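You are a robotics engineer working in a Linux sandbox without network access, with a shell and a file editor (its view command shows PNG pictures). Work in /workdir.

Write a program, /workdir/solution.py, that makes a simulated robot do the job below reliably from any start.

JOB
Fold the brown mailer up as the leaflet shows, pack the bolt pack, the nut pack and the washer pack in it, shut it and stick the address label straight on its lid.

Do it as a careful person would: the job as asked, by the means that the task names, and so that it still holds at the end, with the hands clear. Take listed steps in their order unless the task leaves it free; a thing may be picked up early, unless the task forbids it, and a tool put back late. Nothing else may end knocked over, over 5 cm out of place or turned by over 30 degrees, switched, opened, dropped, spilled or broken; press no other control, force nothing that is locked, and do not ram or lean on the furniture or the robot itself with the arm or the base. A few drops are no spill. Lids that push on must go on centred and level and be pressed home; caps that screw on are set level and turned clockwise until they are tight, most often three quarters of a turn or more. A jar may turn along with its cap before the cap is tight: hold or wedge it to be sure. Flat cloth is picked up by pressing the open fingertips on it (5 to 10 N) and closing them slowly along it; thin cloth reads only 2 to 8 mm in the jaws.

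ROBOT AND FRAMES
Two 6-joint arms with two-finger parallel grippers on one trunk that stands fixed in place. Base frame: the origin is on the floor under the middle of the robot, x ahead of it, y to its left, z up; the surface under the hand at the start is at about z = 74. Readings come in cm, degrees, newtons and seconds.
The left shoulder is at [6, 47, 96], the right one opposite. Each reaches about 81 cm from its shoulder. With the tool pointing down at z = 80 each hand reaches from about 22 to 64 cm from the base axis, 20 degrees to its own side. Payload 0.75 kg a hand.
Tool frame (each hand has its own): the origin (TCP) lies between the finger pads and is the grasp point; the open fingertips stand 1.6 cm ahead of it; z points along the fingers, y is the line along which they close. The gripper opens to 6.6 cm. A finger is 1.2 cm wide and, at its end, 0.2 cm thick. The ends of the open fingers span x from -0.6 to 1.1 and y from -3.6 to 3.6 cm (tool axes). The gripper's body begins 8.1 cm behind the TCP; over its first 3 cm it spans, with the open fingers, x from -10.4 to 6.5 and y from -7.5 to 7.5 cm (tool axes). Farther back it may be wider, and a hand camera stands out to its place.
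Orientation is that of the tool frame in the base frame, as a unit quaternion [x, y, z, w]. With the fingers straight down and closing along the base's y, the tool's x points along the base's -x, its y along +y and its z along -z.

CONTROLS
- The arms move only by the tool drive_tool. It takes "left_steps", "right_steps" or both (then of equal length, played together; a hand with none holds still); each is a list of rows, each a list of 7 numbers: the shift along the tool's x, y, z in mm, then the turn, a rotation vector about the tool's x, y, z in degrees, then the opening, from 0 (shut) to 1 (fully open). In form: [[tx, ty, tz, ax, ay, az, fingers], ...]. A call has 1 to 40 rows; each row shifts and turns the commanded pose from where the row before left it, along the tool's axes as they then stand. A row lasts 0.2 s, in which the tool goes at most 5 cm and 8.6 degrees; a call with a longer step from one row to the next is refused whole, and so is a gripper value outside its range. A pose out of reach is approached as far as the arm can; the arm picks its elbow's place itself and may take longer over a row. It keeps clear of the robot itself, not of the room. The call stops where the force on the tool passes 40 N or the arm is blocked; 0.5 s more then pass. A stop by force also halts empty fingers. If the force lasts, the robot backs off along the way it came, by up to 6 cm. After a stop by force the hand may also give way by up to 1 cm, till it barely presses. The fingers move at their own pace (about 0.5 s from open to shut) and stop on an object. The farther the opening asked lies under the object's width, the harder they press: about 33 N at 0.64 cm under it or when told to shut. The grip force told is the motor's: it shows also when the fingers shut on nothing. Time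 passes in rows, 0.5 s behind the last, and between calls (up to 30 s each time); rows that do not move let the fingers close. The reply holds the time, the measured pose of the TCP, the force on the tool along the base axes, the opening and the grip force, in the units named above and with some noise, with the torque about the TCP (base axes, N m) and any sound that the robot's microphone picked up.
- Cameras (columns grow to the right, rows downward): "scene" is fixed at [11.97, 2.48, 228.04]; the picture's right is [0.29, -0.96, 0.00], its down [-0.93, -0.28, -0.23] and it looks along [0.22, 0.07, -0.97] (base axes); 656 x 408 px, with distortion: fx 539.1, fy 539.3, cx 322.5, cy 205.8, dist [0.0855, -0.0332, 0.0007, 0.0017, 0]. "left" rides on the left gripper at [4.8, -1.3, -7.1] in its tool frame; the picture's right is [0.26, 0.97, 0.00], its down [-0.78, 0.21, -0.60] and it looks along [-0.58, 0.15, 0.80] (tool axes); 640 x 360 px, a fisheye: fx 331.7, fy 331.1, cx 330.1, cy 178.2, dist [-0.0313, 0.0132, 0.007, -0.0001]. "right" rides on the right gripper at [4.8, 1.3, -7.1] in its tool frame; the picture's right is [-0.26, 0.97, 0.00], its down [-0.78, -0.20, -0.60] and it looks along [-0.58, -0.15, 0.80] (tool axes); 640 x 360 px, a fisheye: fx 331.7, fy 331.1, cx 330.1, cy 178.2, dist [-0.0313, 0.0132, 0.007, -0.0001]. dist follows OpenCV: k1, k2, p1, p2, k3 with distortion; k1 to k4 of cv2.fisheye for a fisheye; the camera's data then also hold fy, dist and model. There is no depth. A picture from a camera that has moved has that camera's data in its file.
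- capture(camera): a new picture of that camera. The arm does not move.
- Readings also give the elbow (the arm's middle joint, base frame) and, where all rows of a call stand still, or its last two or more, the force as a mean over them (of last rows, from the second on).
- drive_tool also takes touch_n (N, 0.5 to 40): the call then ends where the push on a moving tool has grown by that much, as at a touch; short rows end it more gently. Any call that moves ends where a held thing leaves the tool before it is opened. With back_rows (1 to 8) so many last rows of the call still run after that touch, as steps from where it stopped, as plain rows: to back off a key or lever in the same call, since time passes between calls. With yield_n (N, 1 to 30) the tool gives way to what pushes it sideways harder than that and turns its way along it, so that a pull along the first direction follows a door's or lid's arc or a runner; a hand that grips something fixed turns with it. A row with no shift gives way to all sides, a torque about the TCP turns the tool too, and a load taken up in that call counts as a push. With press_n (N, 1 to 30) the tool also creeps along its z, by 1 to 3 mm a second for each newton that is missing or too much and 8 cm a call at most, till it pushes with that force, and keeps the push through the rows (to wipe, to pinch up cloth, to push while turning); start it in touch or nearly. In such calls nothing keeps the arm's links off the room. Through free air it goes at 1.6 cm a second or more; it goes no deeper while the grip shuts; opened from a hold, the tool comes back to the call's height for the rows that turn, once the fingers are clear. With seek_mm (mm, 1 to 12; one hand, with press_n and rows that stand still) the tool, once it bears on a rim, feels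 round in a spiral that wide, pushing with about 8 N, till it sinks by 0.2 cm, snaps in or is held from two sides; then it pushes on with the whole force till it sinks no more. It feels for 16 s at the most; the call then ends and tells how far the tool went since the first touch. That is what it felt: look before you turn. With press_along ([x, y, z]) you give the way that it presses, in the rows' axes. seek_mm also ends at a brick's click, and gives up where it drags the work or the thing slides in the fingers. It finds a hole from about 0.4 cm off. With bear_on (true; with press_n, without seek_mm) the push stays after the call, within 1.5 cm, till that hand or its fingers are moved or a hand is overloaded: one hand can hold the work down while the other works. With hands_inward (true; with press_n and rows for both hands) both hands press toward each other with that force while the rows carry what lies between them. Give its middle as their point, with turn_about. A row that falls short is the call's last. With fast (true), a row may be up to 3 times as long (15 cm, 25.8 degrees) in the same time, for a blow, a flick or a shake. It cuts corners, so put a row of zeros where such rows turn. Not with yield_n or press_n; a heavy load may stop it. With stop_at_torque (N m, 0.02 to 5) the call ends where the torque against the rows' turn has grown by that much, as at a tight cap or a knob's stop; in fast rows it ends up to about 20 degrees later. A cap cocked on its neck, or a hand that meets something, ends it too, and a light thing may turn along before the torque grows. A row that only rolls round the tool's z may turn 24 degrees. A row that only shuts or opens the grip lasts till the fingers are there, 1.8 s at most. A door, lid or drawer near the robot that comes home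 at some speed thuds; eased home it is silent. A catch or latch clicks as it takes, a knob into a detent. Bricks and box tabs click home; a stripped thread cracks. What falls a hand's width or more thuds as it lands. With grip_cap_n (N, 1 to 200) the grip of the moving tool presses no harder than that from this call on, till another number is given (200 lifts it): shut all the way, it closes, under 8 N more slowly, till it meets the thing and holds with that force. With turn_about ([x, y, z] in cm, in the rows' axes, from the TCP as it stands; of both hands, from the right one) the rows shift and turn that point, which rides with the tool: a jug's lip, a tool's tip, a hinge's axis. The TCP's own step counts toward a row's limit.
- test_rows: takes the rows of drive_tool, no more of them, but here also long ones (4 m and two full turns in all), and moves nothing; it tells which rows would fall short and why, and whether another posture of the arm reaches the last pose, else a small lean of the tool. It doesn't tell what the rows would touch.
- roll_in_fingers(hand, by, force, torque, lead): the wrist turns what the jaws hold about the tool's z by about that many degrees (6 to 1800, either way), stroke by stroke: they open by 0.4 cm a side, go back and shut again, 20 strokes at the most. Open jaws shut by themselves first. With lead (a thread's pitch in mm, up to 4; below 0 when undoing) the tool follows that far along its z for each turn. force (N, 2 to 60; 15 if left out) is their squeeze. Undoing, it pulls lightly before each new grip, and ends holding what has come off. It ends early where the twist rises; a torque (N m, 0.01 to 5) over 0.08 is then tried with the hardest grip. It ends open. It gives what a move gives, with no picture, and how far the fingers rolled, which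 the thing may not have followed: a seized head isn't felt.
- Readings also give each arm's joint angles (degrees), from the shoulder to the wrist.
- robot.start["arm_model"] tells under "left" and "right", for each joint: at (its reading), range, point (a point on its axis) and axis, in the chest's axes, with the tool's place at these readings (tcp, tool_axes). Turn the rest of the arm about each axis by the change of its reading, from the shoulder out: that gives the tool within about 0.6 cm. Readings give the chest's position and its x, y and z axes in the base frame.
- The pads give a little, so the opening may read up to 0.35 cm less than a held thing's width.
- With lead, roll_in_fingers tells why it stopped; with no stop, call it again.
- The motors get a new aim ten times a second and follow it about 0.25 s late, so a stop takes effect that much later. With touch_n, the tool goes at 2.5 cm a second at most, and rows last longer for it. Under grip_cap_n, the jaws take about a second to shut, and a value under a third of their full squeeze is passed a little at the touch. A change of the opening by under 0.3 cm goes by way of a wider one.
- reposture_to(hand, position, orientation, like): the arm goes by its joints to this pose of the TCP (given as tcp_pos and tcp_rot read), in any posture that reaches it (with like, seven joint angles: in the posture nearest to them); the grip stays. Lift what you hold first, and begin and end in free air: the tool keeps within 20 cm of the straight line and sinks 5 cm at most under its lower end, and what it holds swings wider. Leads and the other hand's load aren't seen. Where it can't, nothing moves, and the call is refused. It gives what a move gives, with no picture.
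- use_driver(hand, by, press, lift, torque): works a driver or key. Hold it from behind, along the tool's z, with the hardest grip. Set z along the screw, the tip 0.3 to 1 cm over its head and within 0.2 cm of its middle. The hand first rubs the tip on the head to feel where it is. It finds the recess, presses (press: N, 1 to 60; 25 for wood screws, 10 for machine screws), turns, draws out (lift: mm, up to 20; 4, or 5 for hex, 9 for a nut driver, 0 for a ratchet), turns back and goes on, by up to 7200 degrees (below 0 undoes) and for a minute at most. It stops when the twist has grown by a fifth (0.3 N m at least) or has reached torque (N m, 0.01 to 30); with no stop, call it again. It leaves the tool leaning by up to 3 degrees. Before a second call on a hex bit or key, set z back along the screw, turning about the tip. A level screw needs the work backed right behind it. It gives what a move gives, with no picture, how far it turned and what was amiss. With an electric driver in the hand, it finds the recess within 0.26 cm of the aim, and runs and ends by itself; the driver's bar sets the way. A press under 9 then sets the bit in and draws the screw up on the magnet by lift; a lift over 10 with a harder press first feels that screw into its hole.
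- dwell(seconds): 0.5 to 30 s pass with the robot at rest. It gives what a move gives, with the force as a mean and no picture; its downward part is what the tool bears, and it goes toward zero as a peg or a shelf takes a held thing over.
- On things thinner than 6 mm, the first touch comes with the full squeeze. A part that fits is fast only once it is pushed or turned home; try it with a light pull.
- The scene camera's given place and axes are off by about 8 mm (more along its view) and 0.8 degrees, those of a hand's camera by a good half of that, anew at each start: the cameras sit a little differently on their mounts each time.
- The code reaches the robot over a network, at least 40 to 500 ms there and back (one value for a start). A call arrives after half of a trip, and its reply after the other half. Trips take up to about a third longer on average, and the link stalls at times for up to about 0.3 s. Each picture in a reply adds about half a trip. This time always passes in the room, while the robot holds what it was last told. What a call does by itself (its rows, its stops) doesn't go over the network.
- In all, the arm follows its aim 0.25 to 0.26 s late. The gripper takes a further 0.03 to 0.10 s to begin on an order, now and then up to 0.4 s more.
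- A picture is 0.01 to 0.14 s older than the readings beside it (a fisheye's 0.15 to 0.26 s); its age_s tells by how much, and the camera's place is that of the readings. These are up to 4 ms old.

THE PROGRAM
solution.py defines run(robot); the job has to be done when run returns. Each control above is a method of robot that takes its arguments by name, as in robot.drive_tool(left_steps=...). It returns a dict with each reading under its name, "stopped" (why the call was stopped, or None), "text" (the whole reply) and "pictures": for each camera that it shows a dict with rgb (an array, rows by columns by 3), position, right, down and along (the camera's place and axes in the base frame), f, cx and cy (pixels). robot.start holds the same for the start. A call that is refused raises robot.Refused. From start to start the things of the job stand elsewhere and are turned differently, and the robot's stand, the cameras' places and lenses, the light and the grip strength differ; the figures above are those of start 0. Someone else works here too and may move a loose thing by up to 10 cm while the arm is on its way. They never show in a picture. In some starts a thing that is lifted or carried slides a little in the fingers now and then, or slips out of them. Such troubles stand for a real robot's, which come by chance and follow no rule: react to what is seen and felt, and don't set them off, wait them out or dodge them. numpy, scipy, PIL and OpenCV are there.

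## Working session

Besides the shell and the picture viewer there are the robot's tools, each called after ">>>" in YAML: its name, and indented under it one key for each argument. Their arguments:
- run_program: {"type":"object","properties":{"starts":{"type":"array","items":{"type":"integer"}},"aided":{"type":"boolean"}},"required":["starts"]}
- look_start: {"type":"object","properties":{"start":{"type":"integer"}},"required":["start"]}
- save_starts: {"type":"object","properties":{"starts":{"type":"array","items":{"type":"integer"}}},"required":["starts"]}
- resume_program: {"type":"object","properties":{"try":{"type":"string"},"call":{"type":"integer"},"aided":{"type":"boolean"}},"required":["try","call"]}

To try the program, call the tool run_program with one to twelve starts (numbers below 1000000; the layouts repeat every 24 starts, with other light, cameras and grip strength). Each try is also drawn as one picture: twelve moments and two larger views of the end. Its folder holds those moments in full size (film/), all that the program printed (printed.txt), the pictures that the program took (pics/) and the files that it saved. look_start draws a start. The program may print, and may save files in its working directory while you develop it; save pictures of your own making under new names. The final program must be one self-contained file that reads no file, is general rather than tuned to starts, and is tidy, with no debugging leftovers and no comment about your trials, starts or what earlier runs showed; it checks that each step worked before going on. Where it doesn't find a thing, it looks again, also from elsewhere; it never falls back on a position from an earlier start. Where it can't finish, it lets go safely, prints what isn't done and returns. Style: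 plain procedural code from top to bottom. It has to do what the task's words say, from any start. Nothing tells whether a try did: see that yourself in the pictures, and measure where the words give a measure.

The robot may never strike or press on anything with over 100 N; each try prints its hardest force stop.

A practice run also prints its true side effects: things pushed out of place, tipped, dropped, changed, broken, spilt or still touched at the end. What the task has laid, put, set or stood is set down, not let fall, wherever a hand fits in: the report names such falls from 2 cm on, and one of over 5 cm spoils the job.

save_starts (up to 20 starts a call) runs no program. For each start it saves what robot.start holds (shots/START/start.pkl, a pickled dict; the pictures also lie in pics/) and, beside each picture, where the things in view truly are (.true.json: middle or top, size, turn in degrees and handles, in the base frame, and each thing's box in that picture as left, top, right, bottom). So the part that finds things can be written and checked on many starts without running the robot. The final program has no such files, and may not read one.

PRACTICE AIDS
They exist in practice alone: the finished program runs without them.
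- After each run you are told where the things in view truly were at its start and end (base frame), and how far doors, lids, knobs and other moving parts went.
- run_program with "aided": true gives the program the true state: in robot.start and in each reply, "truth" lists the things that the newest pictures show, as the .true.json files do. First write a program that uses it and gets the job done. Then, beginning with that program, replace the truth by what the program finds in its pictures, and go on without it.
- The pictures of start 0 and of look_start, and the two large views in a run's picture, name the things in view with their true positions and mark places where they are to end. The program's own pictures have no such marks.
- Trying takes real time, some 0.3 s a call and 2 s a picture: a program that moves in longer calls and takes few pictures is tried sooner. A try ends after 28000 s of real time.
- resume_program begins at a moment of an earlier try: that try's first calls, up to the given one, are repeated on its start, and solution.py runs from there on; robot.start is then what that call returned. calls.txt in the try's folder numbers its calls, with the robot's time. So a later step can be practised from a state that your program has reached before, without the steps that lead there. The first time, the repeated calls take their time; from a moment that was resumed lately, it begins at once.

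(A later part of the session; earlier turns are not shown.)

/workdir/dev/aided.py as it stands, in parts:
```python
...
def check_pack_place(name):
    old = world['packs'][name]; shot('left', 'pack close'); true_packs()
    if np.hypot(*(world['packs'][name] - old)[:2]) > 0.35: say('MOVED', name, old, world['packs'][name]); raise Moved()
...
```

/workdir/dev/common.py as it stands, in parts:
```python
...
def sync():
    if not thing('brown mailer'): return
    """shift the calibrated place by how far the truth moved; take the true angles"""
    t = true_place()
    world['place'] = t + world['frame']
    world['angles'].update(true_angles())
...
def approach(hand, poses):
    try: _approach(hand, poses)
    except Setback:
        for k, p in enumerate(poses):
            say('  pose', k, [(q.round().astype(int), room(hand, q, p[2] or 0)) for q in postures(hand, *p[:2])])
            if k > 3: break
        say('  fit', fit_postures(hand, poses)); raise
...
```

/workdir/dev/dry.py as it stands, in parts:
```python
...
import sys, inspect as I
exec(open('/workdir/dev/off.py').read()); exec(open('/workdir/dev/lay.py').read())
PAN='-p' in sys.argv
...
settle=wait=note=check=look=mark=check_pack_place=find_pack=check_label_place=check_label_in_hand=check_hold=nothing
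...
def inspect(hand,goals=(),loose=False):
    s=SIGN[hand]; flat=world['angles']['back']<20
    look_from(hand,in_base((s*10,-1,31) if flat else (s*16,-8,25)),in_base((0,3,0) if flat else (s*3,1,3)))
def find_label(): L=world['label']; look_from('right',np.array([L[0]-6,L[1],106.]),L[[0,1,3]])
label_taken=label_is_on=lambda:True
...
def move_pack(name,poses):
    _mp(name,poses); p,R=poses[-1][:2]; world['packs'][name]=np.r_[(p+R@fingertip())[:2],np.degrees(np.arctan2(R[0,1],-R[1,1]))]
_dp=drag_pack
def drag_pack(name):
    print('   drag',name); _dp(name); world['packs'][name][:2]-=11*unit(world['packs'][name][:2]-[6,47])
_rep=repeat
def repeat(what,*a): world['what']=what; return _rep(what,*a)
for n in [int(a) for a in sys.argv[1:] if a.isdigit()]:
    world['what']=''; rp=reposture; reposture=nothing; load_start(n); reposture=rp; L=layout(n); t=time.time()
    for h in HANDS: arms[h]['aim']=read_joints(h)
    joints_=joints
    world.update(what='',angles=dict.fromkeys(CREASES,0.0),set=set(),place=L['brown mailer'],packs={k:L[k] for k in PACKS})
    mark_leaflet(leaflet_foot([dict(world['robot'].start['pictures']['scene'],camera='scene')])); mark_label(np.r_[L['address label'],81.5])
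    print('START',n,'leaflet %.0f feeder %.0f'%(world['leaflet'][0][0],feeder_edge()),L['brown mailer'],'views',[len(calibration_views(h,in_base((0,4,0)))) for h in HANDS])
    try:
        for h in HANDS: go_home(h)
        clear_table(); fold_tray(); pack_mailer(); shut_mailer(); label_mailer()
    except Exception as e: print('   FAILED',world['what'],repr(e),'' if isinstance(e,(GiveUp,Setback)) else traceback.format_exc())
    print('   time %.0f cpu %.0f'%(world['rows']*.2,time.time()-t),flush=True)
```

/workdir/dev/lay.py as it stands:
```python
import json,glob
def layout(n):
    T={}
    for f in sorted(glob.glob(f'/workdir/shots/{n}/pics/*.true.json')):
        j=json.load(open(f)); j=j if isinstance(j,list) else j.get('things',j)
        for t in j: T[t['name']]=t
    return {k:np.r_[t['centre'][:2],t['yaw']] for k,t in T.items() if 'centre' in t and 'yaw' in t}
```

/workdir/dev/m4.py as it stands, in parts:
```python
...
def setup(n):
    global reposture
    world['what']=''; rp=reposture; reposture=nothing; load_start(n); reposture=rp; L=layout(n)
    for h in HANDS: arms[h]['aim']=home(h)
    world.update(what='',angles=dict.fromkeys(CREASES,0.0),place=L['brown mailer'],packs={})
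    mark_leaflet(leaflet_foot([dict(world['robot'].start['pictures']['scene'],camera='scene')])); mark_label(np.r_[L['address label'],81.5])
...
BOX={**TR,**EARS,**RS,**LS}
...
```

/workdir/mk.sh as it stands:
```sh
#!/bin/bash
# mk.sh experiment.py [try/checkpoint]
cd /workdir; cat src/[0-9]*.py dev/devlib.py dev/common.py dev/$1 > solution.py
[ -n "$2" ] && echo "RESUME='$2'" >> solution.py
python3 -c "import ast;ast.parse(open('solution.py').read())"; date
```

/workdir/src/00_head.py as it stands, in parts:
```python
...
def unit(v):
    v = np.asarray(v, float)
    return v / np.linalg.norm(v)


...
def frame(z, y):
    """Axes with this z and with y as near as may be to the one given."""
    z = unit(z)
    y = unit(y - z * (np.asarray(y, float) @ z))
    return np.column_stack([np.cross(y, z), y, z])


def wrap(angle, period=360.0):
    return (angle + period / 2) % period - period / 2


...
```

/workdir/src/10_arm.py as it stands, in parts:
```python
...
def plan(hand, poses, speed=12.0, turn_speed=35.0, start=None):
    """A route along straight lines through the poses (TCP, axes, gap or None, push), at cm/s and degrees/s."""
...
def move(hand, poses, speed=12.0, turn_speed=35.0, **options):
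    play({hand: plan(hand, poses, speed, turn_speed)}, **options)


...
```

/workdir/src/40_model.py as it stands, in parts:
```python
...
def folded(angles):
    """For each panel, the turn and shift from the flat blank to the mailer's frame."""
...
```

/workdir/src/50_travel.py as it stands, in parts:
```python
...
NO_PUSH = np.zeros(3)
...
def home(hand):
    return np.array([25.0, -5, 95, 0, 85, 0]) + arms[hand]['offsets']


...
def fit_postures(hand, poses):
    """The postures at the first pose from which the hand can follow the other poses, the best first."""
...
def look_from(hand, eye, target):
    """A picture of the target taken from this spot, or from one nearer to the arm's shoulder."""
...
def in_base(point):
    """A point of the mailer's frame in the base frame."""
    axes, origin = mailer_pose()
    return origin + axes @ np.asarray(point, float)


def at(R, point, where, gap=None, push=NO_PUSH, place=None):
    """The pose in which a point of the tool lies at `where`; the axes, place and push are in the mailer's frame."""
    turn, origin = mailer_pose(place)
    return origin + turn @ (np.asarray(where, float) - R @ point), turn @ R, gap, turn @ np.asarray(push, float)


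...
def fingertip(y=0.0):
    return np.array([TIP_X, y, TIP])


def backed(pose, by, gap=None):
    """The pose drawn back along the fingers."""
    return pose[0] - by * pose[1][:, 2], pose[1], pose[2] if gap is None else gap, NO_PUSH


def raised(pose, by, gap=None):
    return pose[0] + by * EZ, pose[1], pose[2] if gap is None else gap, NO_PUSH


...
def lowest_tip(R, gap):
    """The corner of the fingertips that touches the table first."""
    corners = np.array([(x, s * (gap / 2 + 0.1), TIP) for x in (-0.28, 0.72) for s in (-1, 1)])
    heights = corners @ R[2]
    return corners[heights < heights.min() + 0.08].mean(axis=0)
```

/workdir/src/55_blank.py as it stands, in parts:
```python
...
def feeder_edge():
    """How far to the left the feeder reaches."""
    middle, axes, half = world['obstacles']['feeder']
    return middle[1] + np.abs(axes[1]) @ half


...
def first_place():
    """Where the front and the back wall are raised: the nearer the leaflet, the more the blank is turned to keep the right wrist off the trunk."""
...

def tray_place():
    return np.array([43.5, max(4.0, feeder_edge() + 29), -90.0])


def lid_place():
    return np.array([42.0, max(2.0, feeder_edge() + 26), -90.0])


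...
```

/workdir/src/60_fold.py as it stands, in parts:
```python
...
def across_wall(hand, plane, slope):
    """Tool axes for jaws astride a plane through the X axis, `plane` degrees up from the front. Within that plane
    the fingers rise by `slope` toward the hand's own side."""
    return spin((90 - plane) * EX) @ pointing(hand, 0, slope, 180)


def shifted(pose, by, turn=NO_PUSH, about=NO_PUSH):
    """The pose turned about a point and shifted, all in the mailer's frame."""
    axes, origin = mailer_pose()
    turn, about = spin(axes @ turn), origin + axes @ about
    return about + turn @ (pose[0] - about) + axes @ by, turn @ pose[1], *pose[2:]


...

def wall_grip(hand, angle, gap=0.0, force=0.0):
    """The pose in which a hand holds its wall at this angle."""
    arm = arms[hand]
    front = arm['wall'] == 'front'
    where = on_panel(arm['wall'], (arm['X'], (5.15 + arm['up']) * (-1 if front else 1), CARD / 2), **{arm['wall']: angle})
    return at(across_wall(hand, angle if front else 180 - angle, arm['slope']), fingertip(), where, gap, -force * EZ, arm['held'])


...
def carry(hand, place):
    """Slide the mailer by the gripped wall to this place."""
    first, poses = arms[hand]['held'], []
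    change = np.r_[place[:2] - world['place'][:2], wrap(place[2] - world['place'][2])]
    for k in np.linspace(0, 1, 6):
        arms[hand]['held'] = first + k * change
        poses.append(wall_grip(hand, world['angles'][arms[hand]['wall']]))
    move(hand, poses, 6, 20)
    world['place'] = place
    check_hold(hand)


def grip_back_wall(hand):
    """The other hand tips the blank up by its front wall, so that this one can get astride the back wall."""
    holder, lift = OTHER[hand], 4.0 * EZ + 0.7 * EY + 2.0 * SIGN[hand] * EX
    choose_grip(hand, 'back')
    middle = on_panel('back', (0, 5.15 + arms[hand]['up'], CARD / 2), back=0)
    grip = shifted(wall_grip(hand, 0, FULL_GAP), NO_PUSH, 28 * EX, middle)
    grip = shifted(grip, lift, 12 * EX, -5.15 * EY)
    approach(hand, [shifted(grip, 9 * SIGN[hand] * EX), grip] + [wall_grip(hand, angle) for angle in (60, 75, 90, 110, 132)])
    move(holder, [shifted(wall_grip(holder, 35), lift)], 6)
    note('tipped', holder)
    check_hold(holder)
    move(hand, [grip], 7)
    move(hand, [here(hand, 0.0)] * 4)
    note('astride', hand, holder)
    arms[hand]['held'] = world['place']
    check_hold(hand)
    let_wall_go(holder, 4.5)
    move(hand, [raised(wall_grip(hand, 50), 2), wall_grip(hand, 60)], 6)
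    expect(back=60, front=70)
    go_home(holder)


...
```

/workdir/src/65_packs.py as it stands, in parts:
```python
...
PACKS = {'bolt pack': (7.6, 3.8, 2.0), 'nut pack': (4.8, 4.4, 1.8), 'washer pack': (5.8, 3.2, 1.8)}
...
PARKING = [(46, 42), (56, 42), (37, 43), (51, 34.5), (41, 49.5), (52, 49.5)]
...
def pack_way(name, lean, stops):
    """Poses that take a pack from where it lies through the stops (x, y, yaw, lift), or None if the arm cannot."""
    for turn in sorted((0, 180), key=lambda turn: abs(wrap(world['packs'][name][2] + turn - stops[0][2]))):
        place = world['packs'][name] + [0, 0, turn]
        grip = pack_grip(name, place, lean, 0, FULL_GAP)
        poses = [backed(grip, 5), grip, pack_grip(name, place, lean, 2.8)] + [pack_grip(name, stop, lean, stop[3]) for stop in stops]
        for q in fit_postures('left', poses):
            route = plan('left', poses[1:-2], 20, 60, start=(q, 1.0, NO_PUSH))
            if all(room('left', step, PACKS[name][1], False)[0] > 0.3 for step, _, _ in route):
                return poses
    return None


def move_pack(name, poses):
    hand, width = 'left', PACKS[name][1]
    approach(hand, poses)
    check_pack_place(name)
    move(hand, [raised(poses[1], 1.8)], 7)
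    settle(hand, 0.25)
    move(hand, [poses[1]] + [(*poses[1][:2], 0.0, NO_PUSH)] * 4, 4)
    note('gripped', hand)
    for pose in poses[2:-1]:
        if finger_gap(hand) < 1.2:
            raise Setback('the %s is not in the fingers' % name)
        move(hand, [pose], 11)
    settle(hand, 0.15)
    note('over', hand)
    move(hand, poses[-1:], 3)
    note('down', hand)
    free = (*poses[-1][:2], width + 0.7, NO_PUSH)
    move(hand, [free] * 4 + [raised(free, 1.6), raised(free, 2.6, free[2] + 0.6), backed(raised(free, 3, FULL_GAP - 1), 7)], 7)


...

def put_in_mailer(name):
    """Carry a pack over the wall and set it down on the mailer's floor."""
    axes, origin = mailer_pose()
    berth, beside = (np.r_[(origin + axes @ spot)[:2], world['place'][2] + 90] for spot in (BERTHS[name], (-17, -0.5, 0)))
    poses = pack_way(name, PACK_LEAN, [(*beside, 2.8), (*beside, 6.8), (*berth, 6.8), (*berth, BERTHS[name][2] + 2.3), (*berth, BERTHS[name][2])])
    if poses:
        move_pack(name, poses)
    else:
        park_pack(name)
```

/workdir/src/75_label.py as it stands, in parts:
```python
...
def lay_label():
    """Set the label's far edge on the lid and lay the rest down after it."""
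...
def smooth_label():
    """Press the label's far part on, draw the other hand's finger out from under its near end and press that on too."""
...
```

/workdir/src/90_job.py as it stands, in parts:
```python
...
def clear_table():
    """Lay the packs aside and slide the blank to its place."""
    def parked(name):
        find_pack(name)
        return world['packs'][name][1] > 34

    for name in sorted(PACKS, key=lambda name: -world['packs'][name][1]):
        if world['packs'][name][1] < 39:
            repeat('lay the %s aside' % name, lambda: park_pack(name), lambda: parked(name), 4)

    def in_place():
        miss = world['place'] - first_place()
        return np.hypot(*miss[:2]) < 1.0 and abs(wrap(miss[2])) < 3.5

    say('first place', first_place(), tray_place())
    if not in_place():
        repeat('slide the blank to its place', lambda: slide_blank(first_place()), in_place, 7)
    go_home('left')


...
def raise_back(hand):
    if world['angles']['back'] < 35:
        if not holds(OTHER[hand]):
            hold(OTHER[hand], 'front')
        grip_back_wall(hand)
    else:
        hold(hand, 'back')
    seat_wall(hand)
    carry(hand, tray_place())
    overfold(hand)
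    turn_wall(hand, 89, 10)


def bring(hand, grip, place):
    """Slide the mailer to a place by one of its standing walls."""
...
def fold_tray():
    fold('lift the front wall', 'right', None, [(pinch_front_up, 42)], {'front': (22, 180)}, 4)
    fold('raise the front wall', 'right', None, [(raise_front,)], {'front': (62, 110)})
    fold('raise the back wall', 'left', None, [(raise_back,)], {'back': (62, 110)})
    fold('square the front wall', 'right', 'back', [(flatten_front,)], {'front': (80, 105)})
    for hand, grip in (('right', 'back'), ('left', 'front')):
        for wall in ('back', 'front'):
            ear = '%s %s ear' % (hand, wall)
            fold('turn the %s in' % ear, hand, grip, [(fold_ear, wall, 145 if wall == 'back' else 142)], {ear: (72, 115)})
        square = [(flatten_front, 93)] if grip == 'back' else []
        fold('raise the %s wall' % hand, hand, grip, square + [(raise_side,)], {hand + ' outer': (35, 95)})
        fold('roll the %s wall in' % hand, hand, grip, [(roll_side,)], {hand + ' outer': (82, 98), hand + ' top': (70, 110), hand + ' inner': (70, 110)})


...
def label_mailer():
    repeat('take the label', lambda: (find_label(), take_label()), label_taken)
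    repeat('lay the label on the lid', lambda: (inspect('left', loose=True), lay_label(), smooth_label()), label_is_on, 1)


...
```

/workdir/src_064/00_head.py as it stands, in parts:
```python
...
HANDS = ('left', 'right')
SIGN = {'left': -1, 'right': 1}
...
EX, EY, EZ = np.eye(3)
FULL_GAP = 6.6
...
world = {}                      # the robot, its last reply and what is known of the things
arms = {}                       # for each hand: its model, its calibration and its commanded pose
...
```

```bash
cd /workdir; python3 - <<'E'
import re
p='src/60_fold.py'; s=open(p).read()
s=s.replace('''def wall_grip(hand, angle, gap=0.0, force=0.0):
    """The pose in which a hand holds its wall at this angle."""''','''def wall_grip(hand, angle, gap=0.0, force=0.0, place=None):
    """The pose in which a hand holds its wall at this angle."""''')
s=s.replace('''    return at(across_wall(hand, angle if front else 180 - angle, arm['slope']), fingertip(), where, gap, -force * EZ, arm['held'])''',
'''    R = across_wall(hand, angle if front else 180 - angle, arm['slope'])
    return at(R, fingertip(), where, gap, -force * EZ, arm['held'] if place is None else place)''')
s=s.replace('''    first, poses = arms[hand]['held'], []
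    change = np.r_[place[:2] - world['place'][:2], wrap(place[2] - world['place'][2])]
    for k in np.linspace(0, 1, 6):
        arms[hand]['held'] = first + k * change
        poses.append(wall_grip(hand, world['angles'][arms[hand]['wall']]))
    move(hand, poses, 6, 20)
    world['place'] = place
''','''    places = arms[hand]['held'] + np.outer(np.linspace(0, 1, 6), wrap(place - world['place']))
    move(hand, [wall_grip(hand, world['angles'][arms[hand]['wall']], place=stop) for stop in places], 6, 20)
    world['place'], arms[hand]['held'] = place, places[-1]
''')
s=s.replace('''    approach(hand, [shifted(grip, 9 * SIGN[hand] * EX), grip] + [wall_grip(hand, angle) for angle in (60, 75, 90, 110, 132)])''',
'''    later = [wall_grip(hand, 60), wall_grip(hand, 85)] + [wall_grip(hand, angle, place=tray_place('right')) for angle in (85, 110, 132)]
    approach(hand, [shifted(grip, 9 * SIGN[hand] * EX), grip] + later)''')
open(p,'w').write(s)
p='src/55_blank.py'; s=open(p).read()
s=s.replace('''def tray_place():
    return np.array([43.5, max(4.0, feeder_edge() + 29), -90.0])''','''def tray_place(side):
    """Where this side of the tray is folded."""
    return np.array([43.7, max(3.0, feeder_edge() + 29), -90.0] if side == 'right' else [45.0, -0.5, -90.0])''')
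open(p,'w').write(s)
p='src/90_job.py'; s=open(p).read()
s=s.replace("carry(hand, tray_place())","carry(hand, tray_place('right'))").replace("first_place(), tray_place())","first_place())")
s=s.replace('''    for hand, grip in (('right', 'back'), ('left', 'front')):
''','''    for hand, grip in (('right', 'back'), ('left', 'front')):
        if hand == 'left':
            bring('right', grip, tray_place(hand))
''')
open(p,'w').write(s)
p='src/65_packs.py'; s=open(p).read()
print(s.count('PARKING'))
E
sed -i 's/tray_place()/tray_place("right")/' dev/m4.py
(python3 dev/dry.py 0 1 2 3 4 5 6 7 8 9 10 11 > /tmp/d1.txt 2>&1 & python3 dev/dry.py 12 13 14 15 16 17 18 19 20 21 22 23 > /tmp/d2.txt 2>&1; wait); cat /tmp/d1.txt /tmp/d2.txt | cut -c1-200 | grep  '^  \|^START' | grep -v 'first place\|stroke'| uniq
```

```text
2
START 0 leaflet 73 feeder -30 [ 46.  -15.7 -14. ] views [5, 5]
   drag bolt pack
   pitch 25
   SETBACK lay the label on the lid the right hand finds no way to [38.7  2.2 88.6]
   time 582 cpu 28
START 1 leaflet 67 feeder -25 [ 28.   -7.3 -96. ] views [5, 5]
   pitch 25
   SETBACK lay the label on the lid the right hand finds no way to [38.7  2.2 88.6]
   time 575 cpu 23
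START 2 leaflet 62 feeder -36 [ 33.3 -13.9 -73. ] views [5, 5]
   pitch 25
   SETBACK lay the label on the lid the right hand finds no way to [38.7  2.2 88.6]
   time 578 cpu 31
START 3 leaflet 58 feeder -29 [ 29.3   0.1 -87. ] views [5, 5]
   turn the right back ear in r swing_to LEAFLET 0.8
   turn the right back ear in r fold_ear LEAFLET 0.8
   pitch 66
   SETBACK lay the label on the lid the right hand finds no way to [38.7  2.2 88.6]
   time 571 cpu 36
START 4 leaflet 73 feeder -30 [  43.3   -5.8 -162. ] views [5, 5]
   pitch 25
   SETBACK lay the label on the lid the right hand finds no way to [38.7  2.2 88.6]
   time 569 cpu 31
START 5 leaflet 69 feeder -27 [44.5 -6.4 84. ] views [5, 5]
   pitch 25
   SETBACK lay the label on the lid the right hand finds no way to [38.7  2.2 88.6]
   time 576 cpu 33
START 6 leaflet 60 feeder -28 [ 40.5  -0.7 156. ] views [5, 5]
   drag washer pack
   SETBACK lay the washer pack aside the left hand finds no way to [24.2 19.  82.6]
   drag washer pack
   SETBACK lay the washer pack aside the left hand finds no way to [24.2 19.  82.6]
   drag washer pack
   SETBACK lay the washer pack aside the left hand finds no way to [24.2 19.  82.6]
   drag washer pack
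   SETBACK lay the washer pack aside the left hand finds no way to [24.2 19.  82.6]
   FAILED lay the washer pack aside GiveUp('lay the washer pack aside') 
   time 18 cpu 4
START 7 leaflet 69 feeder -31 [ 35.1  -9.9 -71. ] views [5, 5]
   SETBACK lay the nut pack aside the left hand cannot reach [59.1 43.5 85.7]
   FAILED lay the nut pack aside GiveUp('lay the nut pack aside') 
   time 79 cpu 3
START 8 leaflet 74 feeder -33 [ 42.7 -12.   65. ] views [5, 5]
   drag bolt pack
   pitch 25
   SETBACK lay the label on the lid the right hand finds no way to [38.7  2.2 88.6]
   time 583 cpu 30
START 9 leaflet 62 feeder -22 [ 35.3  -9.4 -79. ] views [5, 5]
   pitch 25
   time 612 cpu 15
START 10 leaflet 67 feeder -28 [39.  -6.7 52. ] views [5, 5]
   pitch 25
   SETBACK lay the label on the lid the right hand finds no way to [38.7  2.2 88.6]
   time 561 cpu 32
START 11 leaflet 57 feeder -29 [ 30.1   2.2 -82. ] views [5, 5]
   pitch 25
   SETBACK lay the label on the lid the right hand finds no way to [38.7  2.2 88.6]
   time 568 cpu 27
START 12 leaflet 64 feeder -27 [37.8 -6.3 61. ] views [5, 5]
   pitch 25
   SETBACK lay the label on the lid the right hand finds no way to [38.7  2.2 88.6]
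   time 573 cpu 22
START 13 leaflet 61 feeder -28 [ 37.6  -4.2 -65. ] views [5, 5]
   pitch 25
   SETBACK lay the label on the lid the right hand finds no way to [38.7  2.2 88.6]
   time 574 cpu 20
START 14 leaflet 64 feeder -26 [  35.4    0.9 -169. ] views [5, 5]
   pitch 25
   SETBACK lay the label on the lid the right hand finds no way to [38.7  2.2 88.6]
   time 557 cpu 19
START 15 leaflet 71 feeder -36 [ 33.2  -2.7 -84. ] views [5, 5]
   pitch 25
   SETBACK lay the label on the lid the right hand finds no way to [38.7  2.2 88.6]
   time 567 cpu 35
START 16 leaflet 65 feeder -30 [  37.9   -5.6 -114. ] views [5, 5]
   drag nut pack
   SETBACK lay the nut pack aside the left hand finds no way to [24.4  9.2 82.6]
   drag nut pack
   SETBACK lay the nut pack aside the left hand finds no way to [24.4  9.2 82.6]
   drag nut pack
   SETBACK lay the nut pack aside the left hand finds no way to [24.4  9.2 82.6]
   drag nut pack
   SETBACK lay the nut pack aside the left hand finds no way to [24.4  9.2 82.6]
   FAILED lay the nut pack aside GiveUp('lay the nut pack aside') 
   time 19 cpu 4
START 17 leaflet 62 feeder -26 [ 29.2  -4.2 -71. ] views [5, 5]
   pitch 66
   SETBACK lay the label on the lid the right hand finds no way to [38.7  2.2 88.6]
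   time 574 cpu 32
START 18 leaflet 62 feeder -33 [  33.3  -13.6 -122. ] views [5, 5]
   drag bolt pack
   SETBACK lay the bolt pack aside the left hand finds no way to [23.3 10.  82.8]
   drag bolt pack
   SETBACK lay the bolt pack aside the left hand finds no way to [23.3 10.  82.8]
   drag bolt pack
   SETBACK lay the bolt pack aside the left hand finds no way to [23.3 10.  82.8]
   drag bolt pack
   SETBACK lay the bolt pack aside the left hand finds no way to [23.3 10.  82.8]
   FAILED lay the bolt pack aside GiveUp('lay the bolt pack aside') 
   time 33 cpu 4
START 19 leaflet 67 feeder -34 [46.9 -7.7 54. ] views [5, 5]
   pitch 30
   SETBACK lay the label on the lid the right hand finds no way to [38.7  2.2 88.6]
   time 570 cpu 35
START 20 leaflet 74 feeder -23 [ 40.9  -0.7 -88. ] views [5, 5]
   pitch 25
   SETBACK lay the label on the lid the right hand finds no way to [38.7  2.9 88.6]
   time 577 cpu 28
START 21 leaflet 66 feeder -23 [32.9 -9.3 13. ] views [5, 5]
   pitch 42
   time 607 cpu 14
START 22 leaflet 67 feeder -25 [35.4 -6.4 75. ] views [5, 5]
   pitch 25
   SETBACK lay the label on the lid the right hand finds no way to [38.7  2.2 88.6]
   time 569 cpu 26
START 23 leaflet 67 feeder -28 [52.3 -4.5 98. ] views [5, 5]
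   pitch 25
   SETBACK lay the label on the lid the right hand finds no way to [38.7  2.2 88.6]
   time 584 cpu 26
```

```bash
cd /workdir; python3 - <<'E'
p='src/65_packs.py'; s=open(p).read()
s=s.replace('''        for q in fit_postures('left', poses):
            route = plan('left', poses[1:-2], 20, 60, start=(q, 1.0, NO_PUSH))''','''        poses.append(backed(raised(poses[-1], 3, FULL_GAP - 1), 7))
        for q in fit_postures('left', poses):
            route = plan('left', poses[1:-3], 20, 60, start=(q, 1.0, NO_PUSH))''')
s=s.replace("for pose in poses[2:-1]:","for pose in poses[2:-2]:").replace("move(hand, poses[-1:], 3)","move(hand, [poses[-2]], 3)")
s=s.replace("free = (*poses[-1][:2], width","free = (*poses[-2][:2], width").replace("backed(raised(free, 3, FULL_GAP - 1), 7)], 7)","poses[-1]], 7)")
a=s.index('def drag_pack'); b=s.index('def put_in_mailer')
s=s[:a]+'''def drag_pack(name):
    """Press on a pack that cannot be gripped where it lies and draw it toward the parking places."""
    hand, top = 'left', np.r_[world['packs'][name][:2], world['table'] + PACKS[name][2]]
    out, way = unit((top - arms[hand]['points'][0]) * [1, 1, 0]), unit(np.r_[(42, 38) - top[:2], 0])
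    for z, side in product((0.8 * out - EZ, -EZ, -0.3 * EX - EZ, -0.6 * EX - EZ), (1, -1)):
        R = frame(z, side * np.cross(EZ, z - 0.01 * EX))
        on = (top - R @ lowest_tip(R, 1.5), R, 1.5, -7 * EZ)
        off = (on[0] + 11 * way, *on[1:])
        poses = [raised(on, 5), raised(on, 0.8), on, off, raised(off, 0.5), raised(off, 5)]
        if fit_postures(hand, poses):
            break
    approach(hand, poses)
    check_pack_place(name)
    move(hand, poses[1:2], 8)
    settle(hand, 0.2)
    move(hand, poses[2:], 4)


def park_pack(name):
    """Lay a pack aside, pointing ahead."""
    others = [place[:2] for other, place in world['packs'].items() if other != name]
    spots = [spot for spot in PARKING if all(np.any(np.abs(place - spot) > [8.0, 6.5]) for place in others)]
    for spot, lean, heading in product(spots[:2], (0, 22, -22, 40, -40), (25, 205)):
        poses = pack_way(name, lean, [(*spot, heading, 2.8), (*spot, heading, 0)])
        if poses:
            return move_pack(name, poses)
    return drag_pack(name)


'''+s[b:]
open(p,'w').write(s)
p='dev/dry.py'; s=open(p).read()
s=s.replace("-=11*unit(world['packs'][name][:2]-[6,47])","-=11*unit(world['packs'][name][:2]-[42,38])")
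open(p,'w').write(s)
E
cat > dev/m6.py <<'E'
__name__='x'
exec(open('/workdir/dev/m4.py').read())
setup(3); world['angles'].update({**BOX,'lid':92,'flap':88,'right wing':98,'left wing':98}); print=nothing
XS=np.arange(39,49)
for yaw in (-90,-80,-100):
  for y in (-2,0,2,4,6):
    row=''
    for x in XS:
        world['place']=np.array([x,y,yaw],float)
        for g in HANDS: arms[g].update(aim=home(g),held=None,opening=1.0)
        try: lay_label()
        except Setback: row+='.'; continue
        try: smooth_label(); row+='+'
        except Setback: row+='s'
    builtins.print(yaw,y,row,flush=True)
E
python3 dev/m6.py
```

```text
-90 -2 .++++++sss
-90 0 .++++++++s
-90 2 .+++++++++
-90 4 .+++++++++
-90 6 .+++++++++
-80 -2 ++++++++++
-80 0 ++++++++++
-80 2 ++++++++++
-80 4 ++++++++++
-80 6 ++++++++++
-100 -2 +++++sssss
-100 0 ++++++ssss
-100 2 ++++++++ss
-100 4 +++++++...
-100 6 ..........
```

```bash
cd /workdir; python3 - <<'E'
p='src/90_job.py'; s=open(p).read()
s=s.replace("(inspect('left', loose=True), lay_label(), smooth_label())","(watch_lid(), lay_label(), smooth_label())")
open(p,'w').write(s)
p='dev/dry.py'; s=open(p).read()
s=s.replace("def find_label():","def watch_lid(): look_from('left',in_base((-21,3,25)),in_base((0,0,5)))\ndef find_label():")
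open(p,'w').write(s)
p='dev/aided.py'; s=open(p).read()
s=s.replace("def find_label():","def watch_lid():\n    look_from('left',in_base((-21,3,25)),in_base((0,0,5))); world['robot'].log[-1]['tag'] = 'inspect'; sync()\ndef find_label():")
open(p,'w').write(s)
E
sed -i 's/np.array(\[42.0, max(2.0, feeder_edge() + 26), -90.0\])/np.array([42.5, max(2.0, feeder_edge() + 26), -90.0])/' src/55_blank.py
(python3 dev/dry.py 0 3 5 6 7 9 > /tmp/d1.txt 2>&1 & python3 dev/dry.py 16 17 18 19 20 23 > /tmp/d2.txt 2>&1; wait); cat /tmp/d1.txt /tmp/d2.txt | cut -c1-200 | grep  '^  \|^START' | grep -v 'first place\|stroke'| uniq
```

```text
START 0 leaflet 73 feeder -30 [ 46.  -15.7 -14. ] views [5, 5]
   drag bolt pack
   SETBACK lay the bolt pack aside the left hand finds no way to [60.1 15.  82.6]
   drag bolt pack
   SETBACK lay the bolt pack aside the left hand finds no way to [60.1 15.  82.6]
   drag bolt pack
   SETBACK lay the bolt pack aside the left hand finds no way to [60.1 15.  82.6]
   drag bolt pack
   SETBACK lay the bolt pack aside the left hand finds no way to [60.1 15.  82.6]
   FAILED lay the bolt pack aside GiveUp('lay the bolt pack aside') 
   time 35 cpu 7
START 3 leaflet 58 feeder -29 [ 29.3   0.1 -87. ] views [5, 5]
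   turn the right back ear in r swing_to LEAFLET 0.8
   turn the right back ear in r fold_ear LEAFLET 0.8
   pitch 66
   time 610 cpu 15
START 5 leaflet 69 feeder -27 [44.5 -6.4 84. ] views [5, 5]
   pitch 25
   time 619 cpu 15
START 6 leaflet 60 feeder -28 [ 40.5  -0.7 156. ] views [5, 5]
   drag washer pack
   pitch 25
   time 623 cpu 15
START 7 leaflet 69 feeder -31 [ 35.1  -9.9 -71. ] views [5, 5]
   pitch 25
   time 611 cpu 14
START 9 leaflet 62 feeder -22 [ 35.3  -9.4 -79. ] views [5, 5]
   pitch 25
   time 616 cpu 13
START 16 leaflet 65 feeder -30 [  37.9   -5.6 -114. ] views [5, 5]
   drag nut pack
   pitch 66
   time 608 cpu 13
START 17 leaflet 62 feeder -26 [ 29.2  -4.2 -71. ] views [5, 5]
   pitch 66
   time 614 cpu 13
START 18 leaflet 62 feeder -33 [  33.3  -13.6 -122. ] views [5, 5]
   drag bolt pack
   pitch 25
   time 627 cpu 16
START 19 leaflet 67 feeder -34 [46.9 -7.7 54. ] views [5, 5]
   pitch 30
   time 614 cpu 13
START 20 leaflet 74 feeder -23 [ 40.9  -0.7 -88. ] views [5, 5]
   pitch 25
   time 619 cpu 14
START 23 leaflet 67 feeder -28 [52.3 -4.5 98. ] views [5, 5]
   pitch 25
   time 623 cpu 15
```

```bash
cd /workdir; python3 - <<'E'
exec(open('/workdir/dev/lay.py').read().replace('import json,glob','import json,glob,numpy as np'))
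for n in range(24):
    L=layout(n); print(n,*[L[k].round() for k in ('bolt pack','nut pack','washer pack') if k in L])
E
sed -i 's/product((0.8 \* out - EZ, -EZ,/product((0.8 * out - EZ, 1.1 * out - EZ, 1.4 * out - EZ, -EZ,/' src/65_packs.py; python3 dev/dry.py 0 8 | cut -c1-150
```

```text
0 [60. 15. 42.] [ 60.  28. -42.] [ 44.  25. 103.]
1 [50.  8. 24.] [ 53.  31. 124.] [31. 16. 30.]
2 [40.  4. 68.] [  31.   13. -127.] [ 56.  21. 157.]
3 [53. 32. 34.] [  49.   17. -153.] [ 39.  14. 138.]
4 [  51.   37. -168.] [ 37.  14. -34.] [ 54.  29. 157.]
5 [ 34.  15. -94.] [ 54.  22. -57.] [ 42.  34. 128.]
6 [  45.   18. -157.] [48. 33. 88.] [ 24.  19. -90.]
7 [34. 17. 96.] [ 65.  20. 132.] [ 35.  34. 135.]
8 [68. 18. 44.] [ 56.  14. -89.] [ 34.  15. 121.]
9 [50. 15. 52.] [  40.   17. -108.] [53. 26. -7.]
10 [  42.   20. -114.] [59. 39. -1.] [ 65.  22. -46.]
11 [46. 26. 56.] [61. 34. 49.] [ 50.  17. -40.]
12 [ 40.  31. 110.] [ 29.  27. -56.] [ 52.  30. -64.]
13 [ 47.  18. 123.] [  34.   33. -129.] [ 43.  36. -35.]
14 [ 42.  40. -98.] [32. 36. 61.] [ 50.  29. 108.]
15 [ 45.  25. 165.] [  56.   28. -153.] [ 44.  38. -85.]
16 [ 33.  39. -14.] [ 25.   9. 101.] [  56.   19. -156.]
17 [  38.   22. -145.] [56. 10. 99.] [  37.   34. -177.]
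18 [24. 10. 71.] [  53.   30. -137.] [ 40.  19. -30.]
19 [  54.   23. -123.] [ 44.  16. -23.] [40. 25. 87.]
20 [58. 15. 19.] [45. 23. 88.] [ 65.  41. 117.]
21 [ 32.  24. -44.] [54. 14. 13.] [51. 32. 41.]
22 [47. 21. 76.] [44. 31. 47.] [32. 15. 75.]
23 [57. 24.  5.] [  52.   32. -124.] [ 62.  16. -20.]
START 0 leaflet 73 feeder -30 [ 46.  -15.7 -14. ] views [5, 5]
   drag bolt pack
   first place [ 41.5   0.3 -90. ]
   stroke right 9 9
   pitch 25
   time 621 cpu 14
START 8 leaflet 74 feeder -33 [ 42.7 -12.   65. ] views [5, 5]
   drag bolt pack
   first place [ 41.5   0.3 -90. ]
   stroke right 15 15
   pitch 25
   time 627 cpu 17
```

```bash
cd /workdir; ./mk.sh aided.py
```

```text
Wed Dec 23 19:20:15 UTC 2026
```

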